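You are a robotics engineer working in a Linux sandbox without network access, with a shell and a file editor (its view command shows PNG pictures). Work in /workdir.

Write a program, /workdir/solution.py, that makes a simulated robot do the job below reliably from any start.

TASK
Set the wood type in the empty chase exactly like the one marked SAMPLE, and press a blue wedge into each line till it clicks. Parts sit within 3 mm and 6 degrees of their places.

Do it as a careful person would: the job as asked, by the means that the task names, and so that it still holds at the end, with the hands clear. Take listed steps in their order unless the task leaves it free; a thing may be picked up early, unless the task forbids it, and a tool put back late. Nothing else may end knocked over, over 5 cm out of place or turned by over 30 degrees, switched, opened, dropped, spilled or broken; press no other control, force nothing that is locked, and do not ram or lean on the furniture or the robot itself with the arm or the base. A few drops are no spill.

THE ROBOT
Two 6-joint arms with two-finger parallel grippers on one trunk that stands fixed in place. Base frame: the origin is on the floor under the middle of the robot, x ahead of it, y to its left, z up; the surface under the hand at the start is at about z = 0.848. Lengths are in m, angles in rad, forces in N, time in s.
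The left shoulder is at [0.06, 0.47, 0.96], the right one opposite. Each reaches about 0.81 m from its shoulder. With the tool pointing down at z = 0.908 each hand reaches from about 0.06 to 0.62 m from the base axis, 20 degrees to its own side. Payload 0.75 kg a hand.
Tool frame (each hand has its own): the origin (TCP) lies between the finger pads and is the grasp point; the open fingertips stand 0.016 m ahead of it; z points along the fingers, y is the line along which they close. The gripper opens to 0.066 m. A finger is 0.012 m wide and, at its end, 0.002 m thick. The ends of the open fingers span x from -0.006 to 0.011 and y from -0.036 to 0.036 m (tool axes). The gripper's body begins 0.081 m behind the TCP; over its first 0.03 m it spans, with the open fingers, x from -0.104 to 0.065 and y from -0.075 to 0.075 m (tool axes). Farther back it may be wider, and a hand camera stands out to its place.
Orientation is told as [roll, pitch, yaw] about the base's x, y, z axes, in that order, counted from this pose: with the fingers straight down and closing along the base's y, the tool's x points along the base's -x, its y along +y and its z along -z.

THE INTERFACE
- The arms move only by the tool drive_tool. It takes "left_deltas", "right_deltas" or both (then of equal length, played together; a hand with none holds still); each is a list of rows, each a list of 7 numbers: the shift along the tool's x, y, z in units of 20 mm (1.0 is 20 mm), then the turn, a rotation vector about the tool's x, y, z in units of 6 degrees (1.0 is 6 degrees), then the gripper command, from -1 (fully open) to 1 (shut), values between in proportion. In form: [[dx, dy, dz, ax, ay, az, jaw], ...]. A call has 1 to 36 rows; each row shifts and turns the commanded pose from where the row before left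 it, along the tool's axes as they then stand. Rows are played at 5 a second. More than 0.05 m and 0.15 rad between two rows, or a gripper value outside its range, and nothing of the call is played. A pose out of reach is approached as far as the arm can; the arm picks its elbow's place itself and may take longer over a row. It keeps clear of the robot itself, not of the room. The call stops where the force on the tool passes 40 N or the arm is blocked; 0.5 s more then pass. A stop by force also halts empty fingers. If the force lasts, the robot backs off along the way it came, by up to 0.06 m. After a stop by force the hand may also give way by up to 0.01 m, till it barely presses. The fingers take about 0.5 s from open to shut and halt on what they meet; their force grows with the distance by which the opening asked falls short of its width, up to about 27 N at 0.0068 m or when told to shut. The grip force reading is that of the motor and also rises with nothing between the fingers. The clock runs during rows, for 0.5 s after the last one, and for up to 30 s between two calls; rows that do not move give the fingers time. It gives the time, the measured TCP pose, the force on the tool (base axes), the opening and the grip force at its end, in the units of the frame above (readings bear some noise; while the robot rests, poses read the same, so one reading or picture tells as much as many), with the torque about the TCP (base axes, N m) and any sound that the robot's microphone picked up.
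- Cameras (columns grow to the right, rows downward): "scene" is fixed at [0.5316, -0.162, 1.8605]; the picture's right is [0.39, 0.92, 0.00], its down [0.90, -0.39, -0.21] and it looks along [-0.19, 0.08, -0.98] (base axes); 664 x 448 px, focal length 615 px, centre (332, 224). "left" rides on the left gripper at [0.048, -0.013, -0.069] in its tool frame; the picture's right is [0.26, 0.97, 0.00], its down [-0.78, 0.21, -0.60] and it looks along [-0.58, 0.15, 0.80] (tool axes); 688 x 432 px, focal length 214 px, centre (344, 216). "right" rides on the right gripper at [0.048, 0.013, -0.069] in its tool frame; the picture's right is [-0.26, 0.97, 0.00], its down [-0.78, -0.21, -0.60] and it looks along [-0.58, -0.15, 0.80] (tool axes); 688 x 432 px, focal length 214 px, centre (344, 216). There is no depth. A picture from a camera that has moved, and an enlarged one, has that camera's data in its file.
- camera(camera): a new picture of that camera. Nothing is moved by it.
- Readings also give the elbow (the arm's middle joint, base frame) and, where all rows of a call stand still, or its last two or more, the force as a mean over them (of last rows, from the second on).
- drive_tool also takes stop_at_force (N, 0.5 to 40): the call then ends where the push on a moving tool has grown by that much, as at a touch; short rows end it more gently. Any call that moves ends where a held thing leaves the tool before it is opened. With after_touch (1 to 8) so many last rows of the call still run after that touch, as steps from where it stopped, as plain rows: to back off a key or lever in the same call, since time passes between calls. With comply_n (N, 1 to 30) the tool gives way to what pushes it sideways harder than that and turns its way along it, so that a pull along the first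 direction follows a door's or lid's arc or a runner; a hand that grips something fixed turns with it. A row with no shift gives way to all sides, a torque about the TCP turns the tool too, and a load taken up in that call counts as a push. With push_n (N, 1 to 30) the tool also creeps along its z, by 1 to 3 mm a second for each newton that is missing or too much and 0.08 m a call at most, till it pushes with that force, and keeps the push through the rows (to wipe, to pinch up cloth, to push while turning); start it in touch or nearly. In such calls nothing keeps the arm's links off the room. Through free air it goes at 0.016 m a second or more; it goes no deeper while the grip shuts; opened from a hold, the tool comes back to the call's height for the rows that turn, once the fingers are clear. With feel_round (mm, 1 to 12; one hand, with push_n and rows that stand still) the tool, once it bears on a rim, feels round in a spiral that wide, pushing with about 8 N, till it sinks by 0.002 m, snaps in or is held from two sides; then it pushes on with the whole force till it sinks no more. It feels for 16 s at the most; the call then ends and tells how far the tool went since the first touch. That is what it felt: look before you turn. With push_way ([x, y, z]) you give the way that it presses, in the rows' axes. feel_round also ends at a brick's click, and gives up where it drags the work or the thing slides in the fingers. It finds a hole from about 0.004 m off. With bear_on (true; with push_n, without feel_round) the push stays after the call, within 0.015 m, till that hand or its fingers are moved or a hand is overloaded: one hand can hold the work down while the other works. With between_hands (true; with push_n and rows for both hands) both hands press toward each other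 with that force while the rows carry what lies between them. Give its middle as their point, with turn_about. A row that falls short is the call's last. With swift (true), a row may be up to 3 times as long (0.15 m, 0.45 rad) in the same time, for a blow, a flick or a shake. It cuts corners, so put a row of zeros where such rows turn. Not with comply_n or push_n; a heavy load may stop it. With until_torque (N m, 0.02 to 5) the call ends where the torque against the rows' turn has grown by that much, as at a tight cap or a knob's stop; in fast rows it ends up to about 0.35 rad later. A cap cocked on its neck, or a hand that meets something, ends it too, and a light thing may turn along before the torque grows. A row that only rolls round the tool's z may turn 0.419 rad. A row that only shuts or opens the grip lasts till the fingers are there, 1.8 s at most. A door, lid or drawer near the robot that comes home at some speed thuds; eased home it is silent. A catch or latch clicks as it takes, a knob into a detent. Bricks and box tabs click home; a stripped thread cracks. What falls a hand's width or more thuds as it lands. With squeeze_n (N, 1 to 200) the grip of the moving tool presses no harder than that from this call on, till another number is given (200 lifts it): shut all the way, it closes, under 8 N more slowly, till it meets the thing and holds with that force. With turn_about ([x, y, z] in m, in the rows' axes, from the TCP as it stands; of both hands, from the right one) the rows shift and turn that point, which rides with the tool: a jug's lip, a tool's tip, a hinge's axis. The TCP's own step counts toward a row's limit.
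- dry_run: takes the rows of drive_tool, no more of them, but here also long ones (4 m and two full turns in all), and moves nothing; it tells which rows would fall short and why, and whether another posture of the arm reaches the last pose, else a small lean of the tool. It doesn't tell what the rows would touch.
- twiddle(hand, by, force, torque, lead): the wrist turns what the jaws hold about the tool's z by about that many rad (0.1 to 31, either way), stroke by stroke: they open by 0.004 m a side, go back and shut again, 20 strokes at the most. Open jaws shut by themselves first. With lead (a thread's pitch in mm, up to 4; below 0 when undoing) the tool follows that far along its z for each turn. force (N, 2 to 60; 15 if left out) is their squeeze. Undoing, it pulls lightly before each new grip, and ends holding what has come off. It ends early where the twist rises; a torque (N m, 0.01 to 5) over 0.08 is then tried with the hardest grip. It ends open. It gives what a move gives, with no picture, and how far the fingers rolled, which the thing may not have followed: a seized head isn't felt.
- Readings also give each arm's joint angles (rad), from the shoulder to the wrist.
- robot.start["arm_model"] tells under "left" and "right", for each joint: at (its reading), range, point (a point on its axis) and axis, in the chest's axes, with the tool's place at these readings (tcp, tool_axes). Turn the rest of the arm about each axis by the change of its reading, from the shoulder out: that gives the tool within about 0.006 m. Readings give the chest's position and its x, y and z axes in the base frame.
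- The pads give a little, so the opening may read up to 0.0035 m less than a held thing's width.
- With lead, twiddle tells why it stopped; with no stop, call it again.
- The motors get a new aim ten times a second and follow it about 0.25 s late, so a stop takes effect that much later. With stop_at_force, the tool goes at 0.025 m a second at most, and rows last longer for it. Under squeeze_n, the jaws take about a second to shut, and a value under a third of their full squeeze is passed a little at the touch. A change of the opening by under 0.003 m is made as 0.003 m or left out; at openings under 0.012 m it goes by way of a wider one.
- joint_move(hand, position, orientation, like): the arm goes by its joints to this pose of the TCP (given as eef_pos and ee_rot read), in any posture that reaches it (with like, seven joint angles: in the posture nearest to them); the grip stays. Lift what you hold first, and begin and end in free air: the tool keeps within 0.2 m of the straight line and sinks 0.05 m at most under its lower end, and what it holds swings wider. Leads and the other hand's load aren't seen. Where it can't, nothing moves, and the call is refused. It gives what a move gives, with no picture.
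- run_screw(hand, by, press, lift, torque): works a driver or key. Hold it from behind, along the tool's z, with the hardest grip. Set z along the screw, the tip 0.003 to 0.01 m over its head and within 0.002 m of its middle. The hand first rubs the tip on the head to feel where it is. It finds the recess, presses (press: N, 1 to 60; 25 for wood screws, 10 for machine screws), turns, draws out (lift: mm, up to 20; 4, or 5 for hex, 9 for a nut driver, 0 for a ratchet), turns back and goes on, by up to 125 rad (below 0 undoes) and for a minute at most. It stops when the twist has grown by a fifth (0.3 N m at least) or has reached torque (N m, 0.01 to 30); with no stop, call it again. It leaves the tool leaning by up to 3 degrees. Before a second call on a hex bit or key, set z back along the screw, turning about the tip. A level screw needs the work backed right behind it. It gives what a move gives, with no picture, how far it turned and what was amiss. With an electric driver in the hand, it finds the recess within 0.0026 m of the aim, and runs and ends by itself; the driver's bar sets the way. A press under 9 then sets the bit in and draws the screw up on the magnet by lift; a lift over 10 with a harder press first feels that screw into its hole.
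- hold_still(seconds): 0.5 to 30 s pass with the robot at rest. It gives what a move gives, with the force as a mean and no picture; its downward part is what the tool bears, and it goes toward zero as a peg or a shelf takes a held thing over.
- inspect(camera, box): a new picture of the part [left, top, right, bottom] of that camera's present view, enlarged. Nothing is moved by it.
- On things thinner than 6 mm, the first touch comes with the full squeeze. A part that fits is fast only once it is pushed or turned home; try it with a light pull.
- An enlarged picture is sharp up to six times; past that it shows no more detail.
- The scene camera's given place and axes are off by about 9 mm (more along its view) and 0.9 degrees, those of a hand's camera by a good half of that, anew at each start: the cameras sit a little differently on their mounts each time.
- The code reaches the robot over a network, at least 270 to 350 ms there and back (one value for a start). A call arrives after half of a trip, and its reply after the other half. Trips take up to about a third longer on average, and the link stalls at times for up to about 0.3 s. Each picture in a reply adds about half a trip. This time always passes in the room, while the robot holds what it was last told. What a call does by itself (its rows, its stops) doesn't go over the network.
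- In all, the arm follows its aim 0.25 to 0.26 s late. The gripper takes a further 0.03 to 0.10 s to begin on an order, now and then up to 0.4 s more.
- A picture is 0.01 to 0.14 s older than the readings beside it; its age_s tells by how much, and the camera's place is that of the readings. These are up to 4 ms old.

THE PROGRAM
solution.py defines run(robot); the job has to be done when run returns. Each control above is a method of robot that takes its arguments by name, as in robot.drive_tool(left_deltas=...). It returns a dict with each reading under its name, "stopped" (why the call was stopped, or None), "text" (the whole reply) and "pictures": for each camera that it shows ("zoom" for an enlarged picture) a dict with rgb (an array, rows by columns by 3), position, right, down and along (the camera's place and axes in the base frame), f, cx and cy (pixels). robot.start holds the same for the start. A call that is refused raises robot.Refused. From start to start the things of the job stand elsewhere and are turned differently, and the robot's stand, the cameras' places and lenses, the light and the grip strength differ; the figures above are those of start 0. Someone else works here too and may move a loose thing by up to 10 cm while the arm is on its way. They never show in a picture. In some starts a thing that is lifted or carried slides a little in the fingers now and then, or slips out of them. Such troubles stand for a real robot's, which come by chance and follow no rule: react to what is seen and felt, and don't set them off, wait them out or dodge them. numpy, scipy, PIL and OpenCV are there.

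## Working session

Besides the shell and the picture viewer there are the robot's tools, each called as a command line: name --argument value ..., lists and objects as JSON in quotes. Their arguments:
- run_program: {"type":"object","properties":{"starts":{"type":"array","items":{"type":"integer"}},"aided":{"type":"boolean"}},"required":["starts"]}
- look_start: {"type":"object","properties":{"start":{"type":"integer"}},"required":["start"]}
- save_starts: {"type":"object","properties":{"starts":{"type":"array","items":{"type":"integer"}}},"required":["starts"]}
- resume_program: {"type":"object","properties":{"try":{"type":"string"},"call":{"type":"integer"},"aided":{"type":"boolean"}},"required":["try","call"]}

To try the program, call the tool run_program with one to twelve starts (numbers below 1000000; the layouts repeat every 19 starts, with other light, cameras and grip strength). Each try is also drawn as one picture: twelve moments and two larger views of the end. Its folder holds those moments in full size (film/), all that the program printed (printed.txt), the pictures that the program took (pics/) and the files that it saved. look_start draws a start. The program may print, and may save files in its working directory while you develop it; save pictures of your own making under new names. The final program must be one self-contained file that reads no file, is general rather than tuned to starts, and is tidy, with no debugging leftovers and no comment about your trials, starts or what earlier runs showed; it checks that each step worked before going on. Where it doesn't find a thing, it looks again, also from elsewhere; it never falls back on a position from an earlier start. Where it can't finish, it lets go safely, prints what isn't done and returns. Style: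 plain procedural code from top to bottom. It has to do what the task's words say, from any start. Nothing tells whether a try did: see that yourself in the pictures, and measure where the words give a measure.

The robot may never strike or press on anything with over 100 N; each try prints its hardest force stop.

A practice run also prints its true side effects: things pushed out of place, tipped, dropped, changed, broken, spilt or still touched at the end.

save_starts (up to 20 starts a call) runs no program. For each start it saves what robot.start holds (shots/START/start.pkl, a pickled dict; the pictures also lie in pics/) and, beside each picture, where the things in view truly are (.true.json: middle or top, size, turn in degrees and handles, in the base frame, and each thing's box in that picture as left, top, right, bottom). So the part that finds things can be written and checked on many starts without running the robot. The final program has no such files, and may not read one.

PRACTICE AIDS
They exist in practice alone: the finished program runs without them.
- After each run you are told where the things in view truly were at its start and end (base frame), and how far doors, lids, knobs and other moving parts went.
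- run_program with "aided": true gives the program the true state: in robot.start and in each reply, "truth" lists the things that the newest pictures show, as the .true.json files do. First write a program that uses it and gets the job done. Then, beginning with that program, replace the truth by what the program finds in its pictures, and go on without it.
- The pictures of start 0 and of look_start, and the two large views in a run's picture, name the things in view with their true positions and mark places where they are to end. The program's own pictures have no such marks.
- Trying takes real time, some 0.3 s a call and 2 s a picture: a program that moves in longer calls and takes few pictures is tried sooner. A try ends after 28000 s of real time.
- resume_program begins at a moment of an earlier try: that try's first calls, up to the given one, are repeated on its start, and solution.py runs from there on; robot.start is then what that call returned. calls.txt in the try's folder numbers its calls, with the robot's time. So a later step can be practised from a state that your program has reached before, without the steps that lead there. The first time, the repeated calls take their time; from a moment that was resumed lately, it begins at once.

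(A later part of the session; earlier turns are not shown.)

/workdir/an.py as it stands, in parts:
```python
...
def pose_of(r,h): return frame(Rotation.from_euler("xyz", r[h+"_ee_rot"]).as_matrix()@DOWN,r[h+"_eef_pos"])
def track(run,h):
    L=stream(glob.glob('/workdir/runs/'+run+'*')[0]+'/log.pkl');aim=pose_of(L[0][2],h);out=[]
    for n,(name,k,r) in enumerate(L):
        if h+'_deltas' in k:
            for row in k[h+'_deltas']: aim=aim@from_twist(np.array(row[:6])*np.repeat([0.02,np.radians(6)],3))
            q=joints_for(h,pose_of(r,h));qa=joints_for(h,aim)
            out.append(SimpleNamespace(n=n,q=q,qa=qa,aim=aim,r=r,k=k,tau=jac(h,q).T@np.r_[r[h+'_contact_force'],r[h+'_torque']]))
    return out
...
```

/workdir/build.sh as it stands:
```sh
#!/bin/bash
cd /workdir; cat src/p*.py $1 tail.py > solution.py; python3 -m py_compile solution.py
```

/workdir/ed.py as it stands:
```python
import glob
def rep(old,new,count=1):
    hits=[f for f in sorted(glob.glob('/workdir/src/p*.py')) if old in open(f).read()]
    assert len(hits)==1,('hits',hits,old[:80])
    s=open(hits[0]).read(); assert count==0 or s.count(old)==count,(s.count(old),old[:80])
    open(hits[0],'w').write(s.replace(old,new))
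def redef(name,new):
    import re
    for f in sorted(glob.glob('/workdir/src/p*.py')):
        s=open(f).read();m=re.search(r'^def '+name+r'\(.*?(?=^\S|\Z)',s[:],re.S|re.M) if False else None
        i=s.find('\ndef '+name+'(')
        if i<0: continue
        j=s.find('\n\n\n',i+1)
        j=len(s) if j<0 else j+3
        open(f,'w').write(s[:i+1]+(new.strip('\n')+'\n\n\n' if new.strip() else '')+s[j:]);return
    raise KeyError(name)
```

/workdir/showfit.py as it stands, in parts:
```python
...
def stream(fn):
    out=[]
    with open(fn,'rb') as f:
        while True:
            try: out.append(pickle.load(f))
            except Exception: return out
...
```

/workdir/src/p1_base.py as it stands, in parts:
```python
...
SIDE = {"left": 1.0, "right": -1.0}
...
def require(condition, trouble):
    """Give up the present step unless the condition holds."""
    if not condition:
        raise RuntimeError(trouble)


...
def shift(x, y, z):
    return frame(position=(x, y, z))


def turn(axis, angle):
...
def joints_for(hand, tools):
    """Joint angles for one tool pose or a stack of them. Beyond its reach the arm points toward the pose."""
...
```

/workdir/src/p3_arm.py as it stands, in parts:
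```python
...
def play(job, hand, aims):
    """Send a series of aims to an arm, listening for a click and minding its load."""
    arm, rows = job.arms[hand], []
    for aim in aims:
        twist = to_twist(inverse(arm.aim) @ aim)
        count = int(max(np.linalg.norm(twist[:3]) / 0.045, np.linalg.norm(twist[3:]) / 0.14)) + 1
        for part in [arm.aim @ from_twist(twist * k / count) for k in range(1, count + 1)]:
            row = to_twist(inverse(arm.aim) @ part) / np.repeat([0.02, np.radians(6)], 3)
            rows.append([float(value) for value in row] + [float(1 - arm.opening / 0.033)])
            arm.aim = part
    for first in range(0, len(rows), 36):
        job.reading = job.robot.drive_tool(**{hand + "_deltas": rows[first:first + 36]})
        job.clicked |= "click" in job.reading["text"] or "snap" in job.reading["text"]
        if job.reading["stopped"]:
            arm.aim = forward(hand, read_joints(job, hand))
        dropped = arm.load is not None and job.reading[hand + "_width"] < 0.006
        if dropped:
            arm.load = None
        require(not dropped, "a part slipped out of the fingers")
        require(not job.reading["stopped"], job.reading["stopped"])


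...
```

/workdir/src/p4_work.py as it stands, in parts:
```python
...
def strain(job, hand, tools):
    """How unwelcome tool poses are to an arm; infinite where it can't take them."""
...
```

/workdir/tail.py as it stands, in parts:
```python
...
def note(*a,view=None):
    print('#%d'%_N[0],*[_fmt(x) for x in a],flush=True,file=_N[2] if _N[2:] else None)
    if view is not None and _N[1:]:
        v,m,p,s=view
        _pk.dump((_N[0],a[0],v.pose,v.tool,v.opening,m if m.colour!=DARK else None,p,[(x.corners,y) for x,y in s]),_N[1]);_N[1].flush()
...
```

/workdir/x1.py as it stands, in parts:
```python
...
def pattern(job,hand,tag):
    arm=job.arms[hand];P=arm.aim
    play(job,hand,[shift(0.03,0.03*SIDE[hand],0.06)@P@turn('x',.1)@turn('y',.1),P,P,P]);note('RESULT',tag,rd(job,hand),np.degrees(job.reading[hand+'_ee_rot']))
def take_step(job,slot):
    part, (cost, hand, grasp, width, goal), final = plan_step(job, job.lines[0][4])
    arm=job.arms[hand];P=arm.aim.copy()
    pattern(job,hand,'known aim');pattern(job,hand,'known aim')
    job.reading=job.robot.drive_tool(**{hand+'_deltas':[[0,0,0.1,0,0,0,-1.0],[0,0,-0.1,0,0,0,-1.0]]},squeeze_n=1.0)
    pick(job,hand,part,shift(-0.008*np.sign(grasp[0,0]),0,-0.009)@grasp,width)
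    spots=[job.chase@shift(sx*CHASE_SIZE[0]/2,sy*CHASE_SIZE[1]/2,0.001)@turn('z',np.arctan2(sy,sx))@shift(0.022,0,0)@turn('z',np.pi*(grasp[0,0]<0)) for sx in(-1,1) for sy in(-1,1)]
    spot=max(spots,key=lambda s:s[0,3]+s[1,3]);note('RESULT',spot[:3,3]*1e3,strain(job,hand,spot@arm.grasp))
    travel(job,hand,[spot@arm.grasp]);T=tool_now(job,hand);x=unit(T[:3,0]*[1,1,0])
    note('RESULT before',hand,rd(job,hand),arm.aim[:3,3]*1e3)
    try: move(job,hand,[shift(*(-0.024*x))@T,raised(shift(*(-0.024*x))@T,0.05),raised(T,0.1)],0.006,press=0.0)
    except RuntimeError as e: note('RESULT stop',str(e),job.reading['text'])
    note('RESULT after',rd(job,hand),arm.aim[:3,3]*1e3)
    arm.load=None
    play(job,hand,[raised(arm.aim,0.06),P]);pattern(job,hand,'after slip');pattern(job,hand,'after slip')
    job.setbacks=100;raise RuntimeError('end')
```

```bash
cd /workdir && grep -vE "glyph|identify" runs/017_start1/notes.txt | cut -c1-300
```

```text
#6 mount left [4.7 1.7 4.0 -3.5 2.1 -4.5] 1.00
#13 mount right [-2.2 -3.2 3.5 0.8 1.2 4.7] 0.99
#42 chase [419.6 -252.2 836.6] 166.36 1.00
#62 survey 19 missing 0
#63 RESULT known aim [123.0 -221.5 1036.4] [2.5 0.1 -53.9]
#64 RESULT known aim [122.8 -219.5 1036.5] [2.3 -0.1 -53.7]
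#67 sight right 24.55 blur 16.11 [6.2 -13.9 17.3 -52.0 46.1 -21.6] 0.92
#69 sight right 24.55 blur 3.70 [-0.4 -1.6 1.4 42.7 -21.3 -20.6] 0.97
#74 at grasp [1.0 -0.1 -0.0 0.3 2.3 6.1]
#75 shut 29.90 30.00 2.60
#77 held right 24.55 [1.4 0.2 -1.4 0.5 7.3 0.8] 0.84 0.84
#77 RESULT [544.6 -182.8 837.6] [inf]
#79 !! None (right hand out of reach, approached as far as the arm can: row 10 (row 10: joint 6 at its end (1 is at the shoulder); short by 0.003 m and 0.07 rad))
#79 RESULT before right [516.0 -200.8 916.7] [515.6 -205.0 850.4]
#80 RESULT after [514.6 -201.5 1069.8] [517.9 -201.9 986.9]
#81 !! None (right hand out of reach, approached as far as the arm can: row 3 (row 3: joint 6 at its end (1 is at the shoulder); short by 0.009 m and 0.052 rad))
#82 !! None (right hand out of reach, approached as far as the arm can: row 2 (row 2: joint 6 at its end (1 is at the shoulder); short by 0.037 m and 0.07 rad))
#82 RESULT after slip [474.3 -211.9 1139.6] [-4.5 13.9 -154.0]
#83 !! None (right hand out of reach, approached as far as the arm can: row 1 (row 1: joint 6 at its end (1 is at the shoulder); short by 0.013 m and 0.035 rad))
#83 RESULT after slip [458.1 -223.1 1157.3] [-6.4 16.1 -154.8]
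#83 SETBACK end
#83 cpu 21.25
```

```bash
cd /workdir && python3 - <<'E'
from ed import *
rep('''        if job.reading["stopped"]:
            arm.aim''','''        stopped = job.reading["stopped"] or ("out of reach" in job.reading["text"] and "a pose is out of reach")
        if stopped:
            arm.aim''')
rep('''require(not job.reading["stopped"], job.reading["stopped"])''','''require(not stopped, stopped)''')
s=open('x1.py').read()
s=s.replace("spot=max(spots,key=lambda s:s[0,3]+s[1,3])","spot=max(spots,key=lambda s:s[1,3]-0.01*strain(job,hand,s@arm.grasp))")
s=s.replace("    job.setbacks=100;","""    for k in range(2):
        try: play(job,hand,[shift(0.2,0,0)@P,shift(0.2,0,0)@P@turn('z',(-1)**k*2.5),shift(0.2,0,0)@P@turn('z',(-1)**k*5)])
        except RuntimeError as e: note('RESULT stop',str(e))
        play(job,hand,[P@turn('z',(-1)**k*1.5),P]);pattern(job,hand,'after reach');pattern(job,hand,'after reach')
    job.setbacks=100;""")
open('x1.py','w').write(s)
E
./build.sh x1.py
```

```text
(no output)
```

run_program --starts '[1]'

```text
start 1: the program ran to its end; ended at 268 s after 215 calls; force stops 0; side effects: ty today0 is still touched; picture: runs/018_start1/film.png
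truly, at the start (base frame, m): empty type chase middle [0.41, -0.261, 0.86], turned 167.0 degrees; letter c block middle [0.491, 0.025, 0.867], turned -88.0 degrees; letter r block middle [0.38, 0.022, 0.867], turned -88.0 degrees; letter a block middle [0.489, 0.133, 0.867], turned -88.0 degrees; letter f block middle [0.436, 0.023, 0.867], turned -88.0 degrees; letter t block middle [0.377, 0.13, 0.867], turned -88.0 degrees; diamond ornament block middle [0.437, -0.031, 0.867], turned -88.0 degrees; letter f block middle [0.325, -0.034, 0.867], turned -88.0 degrees; letter a block middle [0.49, 0.079, 0.867], turned -88.0 degrees; letter i block middle [0.382, -0.086, 0.867], turned -88.0 degrees; letter r block middle [0.433, 0.131, 0.867], turned -88.0 degrees; diamond ornament block middle [0.378, 0.076, 0.867], turned -88.0 degrees; letter t block middle [0.438, -0.085, 0.867], turned -88.0 degrees; letter o block middle [0.494, -0.083, 0.867], turned -88.0 degrees; letter d block middle [0.327, -0.088, 0.867], turned -88.0 degrees; letter a block middle [0.322, 0.074, 0.867], turned -88.0 degrees
truly, at the end (base frame, m): empty type chase middle [0.41, -0.261, 0.86], turned 167.0 degrees; letter c block middle [0.491, 0.025, 0.867], turned -88.0 degrees; letter r block middle [0.38, 0.022, 0.867], turned -88.0 degrees; letter a block middle [0.489, 0.133, 0.867], turned -88.0 degrees; letter f block middle [0.436, 0.023, 0.867], turned -88.0 degrees; letter t block middle [0.413, 0.158, 0.873], turned -88.0 degrees; diamond ornament block middle [0.437, -0.031, 0.867], turned -88.0 degrees; letter f block middle [0.325, -0.034, 0.867], turned -88.0 degrees; letter a block middle [0.49, 0.079, 0.867], turned -88.0 degrees; letter i block middle [0.382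, -0.086, 0.867], turned -88.0 degrees; letter r block middle [0.438, 0.132, 0.867], turned -91.0 degrees; diamond ornament block middle [0.378, 0.076, 0.867], turned -88.0 degrees; letter t block middle [0.101, -0.215, 1.039], turned -54.0 degrees; letter o block middle [0.494, -0.083, 0.867], turned -88.0 degrees; letter d block middle [0.326, -0.088, 0.867], turned -88.0 degrees; letter a block middle [0.322, 0.074, 0.867], turned -88.0 degrees
```

```bash
cd /workdir && grep -vE "glyph|identify" runs/018_start1/notes.txt | cut -c1-300
```

```text
#6 mount left [4.7 1.7 4.0 -3.5 2.1 -4.5] 1.00
#13 mount right [-2.2 -3.2 3.5 0.9 1.2 4.6] 0.97
#42 chase [419.6 -252.2 836.5] 166.35 1.00
#62 survey 19 missing 0
#63 RESULT known aim [123.5 -221.8 1035.6] [2.1 0.0 -53.9]
#64 RESULT known aim [123.1 -219.8 1036.6] [2.0 0.1 -53.9]
#67 sight right 24.54 blur 16.09 [7.2 -14.0 19.3 -18.8 3.6 -20.0] 0.96
#69 sight right 24.54 blur 3.70 [1.4 0.2 1.5 -6.6 -25.5 -20.5] 0.94
#74 at grasp [1.0 0.1 -1.6 6.3 5.0 1.8]
#75 shut 29.90 30.00 2.00
#77 held right 24.54 [-0.3 0.1 0.1 0.5 -10.8 -4.5] 0.91 0.91
#77 RESULT [340.3 -133.3 837.5] [0.0]
#78 RESULT before right [336.5 -150.6 874.6] [333.7 -153.4 868.0]
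#79 RESULT after [336.7 -151.4 974.4] [336.2 -150.8 987.6]
#81 RESULT after slip [125.5 -220.5 1035.8] [2.1 0.0 -54.0]
#82 RESULT after slip [124.4 -219.7 1034.4] [2.0 -0.1 -53.9]
#83 !! None (right hand out of reach, approached as far as the arm can: row 16 (row 16: joint 6 at its end (1 is at the shoulder); short by 0.001 m and 0.14 rad))
#83 RESULT stop a pose is out of reach
#84 !! None (right hand out of reach, approached as far as the arm can: row 1 (row 1: joint 6 at its end (1 is at the shoulder); short by 0.038 m and 0.035 rad))
#84 SETBACK a pose is out of reach
#87 chase [419.6 -252.2 836.5] 166.35 1.00
#88 DOUBT 29.40 0.89 0.78
#113 survey 18 missing 1
#114 RESULT known aim [296.7 583.3 1029.8] [0.3 0.5 89.9]
#115 RESULT known aim [295.9 585.6 1028.0] [0.1 0.2 89.6]
#118 sight left 24.54 blur 15.98 [15.5 -19.2 18.9 -62.3 -74.8 105.1] 0.99
#120 sight left 24.54 blur 3.72 [1.1 -1.4 2.5 2.3 13.3 20.9] 0.91
#123 at grasp [0.1 -0.4 0.8 0.6 -4.3 -1.5]
#124 shut 29.90 30.00 2.60
#126 held left 24.54 [1.9 -0.1 0.5 -1.2 -11.7 3.0] 0.88 0.88
#126 RESULT [544.6 -182.9 837.6] [inf]
#127 !! stopped in row 6 (left hand): the held thing left the tool; the commanded pose is now the measured one (stopped in row 6 (left hand): the held thing left the tool; the commanded pose is now the measured one)
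#127 SETBACK a part slipped out of the fingers
#130 chase [419.6 -252.2 836.6] 166.35 1.00
#131 DOUBT 29.40 0.69 0.72
#157 survey 17 missing 2
#157 SETBACK the next part is out of sight or out of reach
#159 chase [419.6 -252.2 836.5] 166.35 1.00
#186 survey 17 missing 2
#186 SETBACK the next part is out of sight or out of reach
#188 chase [419.6 -252.2 836.6] 166.36 1.00
#215 survey 17 missing 2
#215 SETBACK the next part is out of sight or out of reach
#215 cpu 89.96
```

```bash
cd /workdir && cat > /tmp/a.py <<'E'
exec(open('/workdir/an.py').read())
L=stream('/workdir/runs/018_start1/log.pkl');s=L[0][2]
for h in SIDE:
    m=s['arm_model'][h];print(m.keys() if isinstance(m,dict) else type(m))
    print([(j['at'],j['range']) for j in m['joints']] if 'joints' in m else m);print(joints_for(h,pose_of(s,h)))
print(L[83][2]['text'])
for run in sorted(glob.glob('/workdir/runs/014*')):
  for h in SIDE:
    T=track(run.split('/')[-1]+'/../'+run.split('/')[-1],h) if 0 else None
    L=stream(run+'/log.pkl');q=np.array([joints_for(h,pose_of(r,h)) for n,k,r in L if h+'_deltas' in k]);print(run[14:],h,q.min(0),q.max(0))
E
python3 /tmp/a.py
```

```text
dict_keys(['at', 'range', 'point', 'axis', 'slides', 'tcp', 'tool_axes'])
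{'at': [1.08158, 0.49567, 0.0, 0.85015, 0.0007, 1.81252, 1.08106], 'range': [[-3.05433, 3.05433], [-1.81514, 1.22173], [0.0, 0.0], [0.03491, 3.10669], [-3.05433, 3.05433], [-1.8326, 2.19911], [-3.05433, 3.05433]], 'point': [[0.06, 0.47, -0.048], [0.06, 0.47, 0.0], [0.06, 0.47, 0.0], [0.1517, 0.2978, 0.2356], [0.2433, 0.1257, 0.2802], [0.2891, 0.0397, 0.3025], [0.2882, 0.0412, 0.1978]], 'axis': [[0.0, 0.0, -1.0], [0.8827, 0.47, 0.0], [0.0, 0.0, 0.0], [0.8827, 0.47, 0.0], [-0.4582, 0.8604, -0.2231], [0.8827, 0.4699, -0.0007], [0.0085, -0.0144, 0.9999]], 'slides': [False, False, False, False, False, False, False], 'tcp': [0.2875, 0.0426, 0.1028], 'tool_axes': [[-1.0, -0.0002, 0.0077], [-0.0001, 0.9999, 0.0144], [-0.0077, 0.0144, -0.9999]]}
[-1.08  0.5   0.85  0.    1.81 -1.08]
dict_keys(['at', 'range', 'point', 'axis', 'slides', 'tcp', 'tool_axes'])
{'at': [0.87127, 0.09687, 0.0, 1.36607, 0.00017, 1.68965, 0.86917], 'range': [[-3.05433, 3.05433], [-1.81514, 1.22173], [0.0, 0.0], [0.03491, 3.10669], [-3.05433, 3.05433], [-1.8326, 2.19911], [-3.05433, 3.05433]], 'point': [[0.06, -0.47, -0.0481], [0.06, -0.47, 0.0], [0.06, -0.47, 0.0], [0.1168, -0.4025, 0.2928], [0.2449, -0.2503, 0.3144], [0.3089, -0.1743, 0.3252], [0.3081, -0.1751, 0.2204]], 'axis': [[0.0, 0.0, 1.0], [-0.7651, 0.6439, 0.0], [0.0, 0.0, 0.0], [-0.7651, 0.6439, 0.0], [0.6401, 0.7607, 0.1078], [-0.7651, 0.6439, 0.0002], [-0.0071, -0.0081, -0.9999]], 'slides': [False, False, False, False, False, False, False], 'tcp': [0.3075, -0.1759, 0.1254], 'tool_axes': [[-1.0, -0.0012, 0.0064], [-0.0013, 1.0, -0.0081], [-0.0063, -0.0081, -0.9999]]}
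[ 0.87  0.1   1.37 -0.    1.69  0.87]
t: 110.3
left_eef_pos: [0.2972, 0.5839, 1.0287]
left_ee_rot: [0.0, 0.005, 1.564]
left_contact_force: [8.4, 2.9, 2.9]
left_torque: [-0.11, 0.07, 0.03]
left_width: 0.046
left_gripper_force: 0.0
left_joint angles: [-0.452, -0.309, 0.0, 1.997, 0.005, 1.456, 1.11]
left_elbow: [0.029, 0.455, 1.2641]
right_eef_pos: [0.3242, -0.2226, 1.0331]
right_ee_rot: [0.007, 0.022, -2.3]
right_contact_force: [-2.3, -0.9, 1.0]
right_torque: [-0.33, 0.24, 0.08]
right_width: 0.0299
right_gripper_force: 2.9
right_joint angles: [0.756, -0.003, 0.0, 1.667, -0.005, 1.454, 3.054]
right_elbow: [0.1031, -0.4299, 1.26]
right hand out of reach, approached as far as the arm can: row 16 (row 16: joint 6 at its end (1 is at the shoulder); short by 0.001 m and 0.14 rad)
right joints allow a turn about the tool's z of: [0.0, -6.109]
chest position: [0.0001, -0.0001, 0.9602]
chest axes: [[1.0, 0.0, 0.0], [0.0, 1.0, 0.0], [0.0, 0.0, 1.0]]
014_start1 left [-1.14 -0.38  0.55 -0.42  0.73 -2.65] [0.46 0.85 2.05 0.07 1.54 2.68]
014_start1 right [ 0.05 -0.4   0.65 -0.84  0.57 -2.55] [1.37 0.96 2.31 0.47 1.66 2.64]
014_start11 left [-1.01 -0.34  0.66 -0.54  0.59 -2.71] [ 0.46  0.95  2.    0.03  1.55 -1.11]
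014_start11 right [ 0.06 -0.36  0.43 -0.24  0.76 -0.98] [1.34 0.96 2.03 0.78 1.59 2.7 ]
014_start12 left [-1.09 -0.4   0.66 -0.43  0.86 -2.32] [0.48 0.9  2.05 0.55 1.5  2.35]
014_start12 right [ 0.05 -0.36  0.43 -0.13  0.42 -2.71] [1.35 0.96 2.13 0.86 1.6  2.7 ]
014_start13 left [-1.05 -0.31  0.78 -0.32  0.82 -2.7 ] [0.5  0.82 2.1  0.1  1.59 2.65]
014_start13 right [ 0.06 -0.35  0.43 -0.23  0.56 -1.81] [1.33 1.05 2.26 0.71 1.7  2.75]
014_start14 left [-1.02 -0.38  0.7  -0.33  0.72 -2.64] [ 0.46  0.9   2.08 -0.01  1.56 -1.11]
014_start14 right [ 0.06 -0.45  0.43 -0.11  0.52 -0.55] [1.36 0.93 2.21 0.78 1.6  2.52]
014_start15 left [-0.96 -0.43  0.77 -0.31  0.78 -2.56] [0.46 0.85 2.2  0.15 1.51 2.59]
014_start15 right [ 0.06 -0.38  0.43 -0.23  0.62 -0.72] [1.42 0.96 2.19 0.72 1.62 2.88]
014_start7 left [-0.98 -0.31  0.65 -0.35  0.81 -2.57] [ 0.5   0.82  2.1  -0.01  1.62 -1.1 ]
014_start7 right [ 0.06 -0.36  0.46 -0.19  0.6  -0.79] [1.34 0.97 2.26 0.81 1.72 2.64]
014_start8 left [-0.97 -0.31  0.48 -0.32  0.86 -2.61] [ 0.48  0.84  1.99  0.01  1.64 -1.06]
014_start8 right [ 0.06 -0.34  0.46 -0.03  0.76  1.53] [1.33 1.03 2.01 0.84 1.63 2.51]
```

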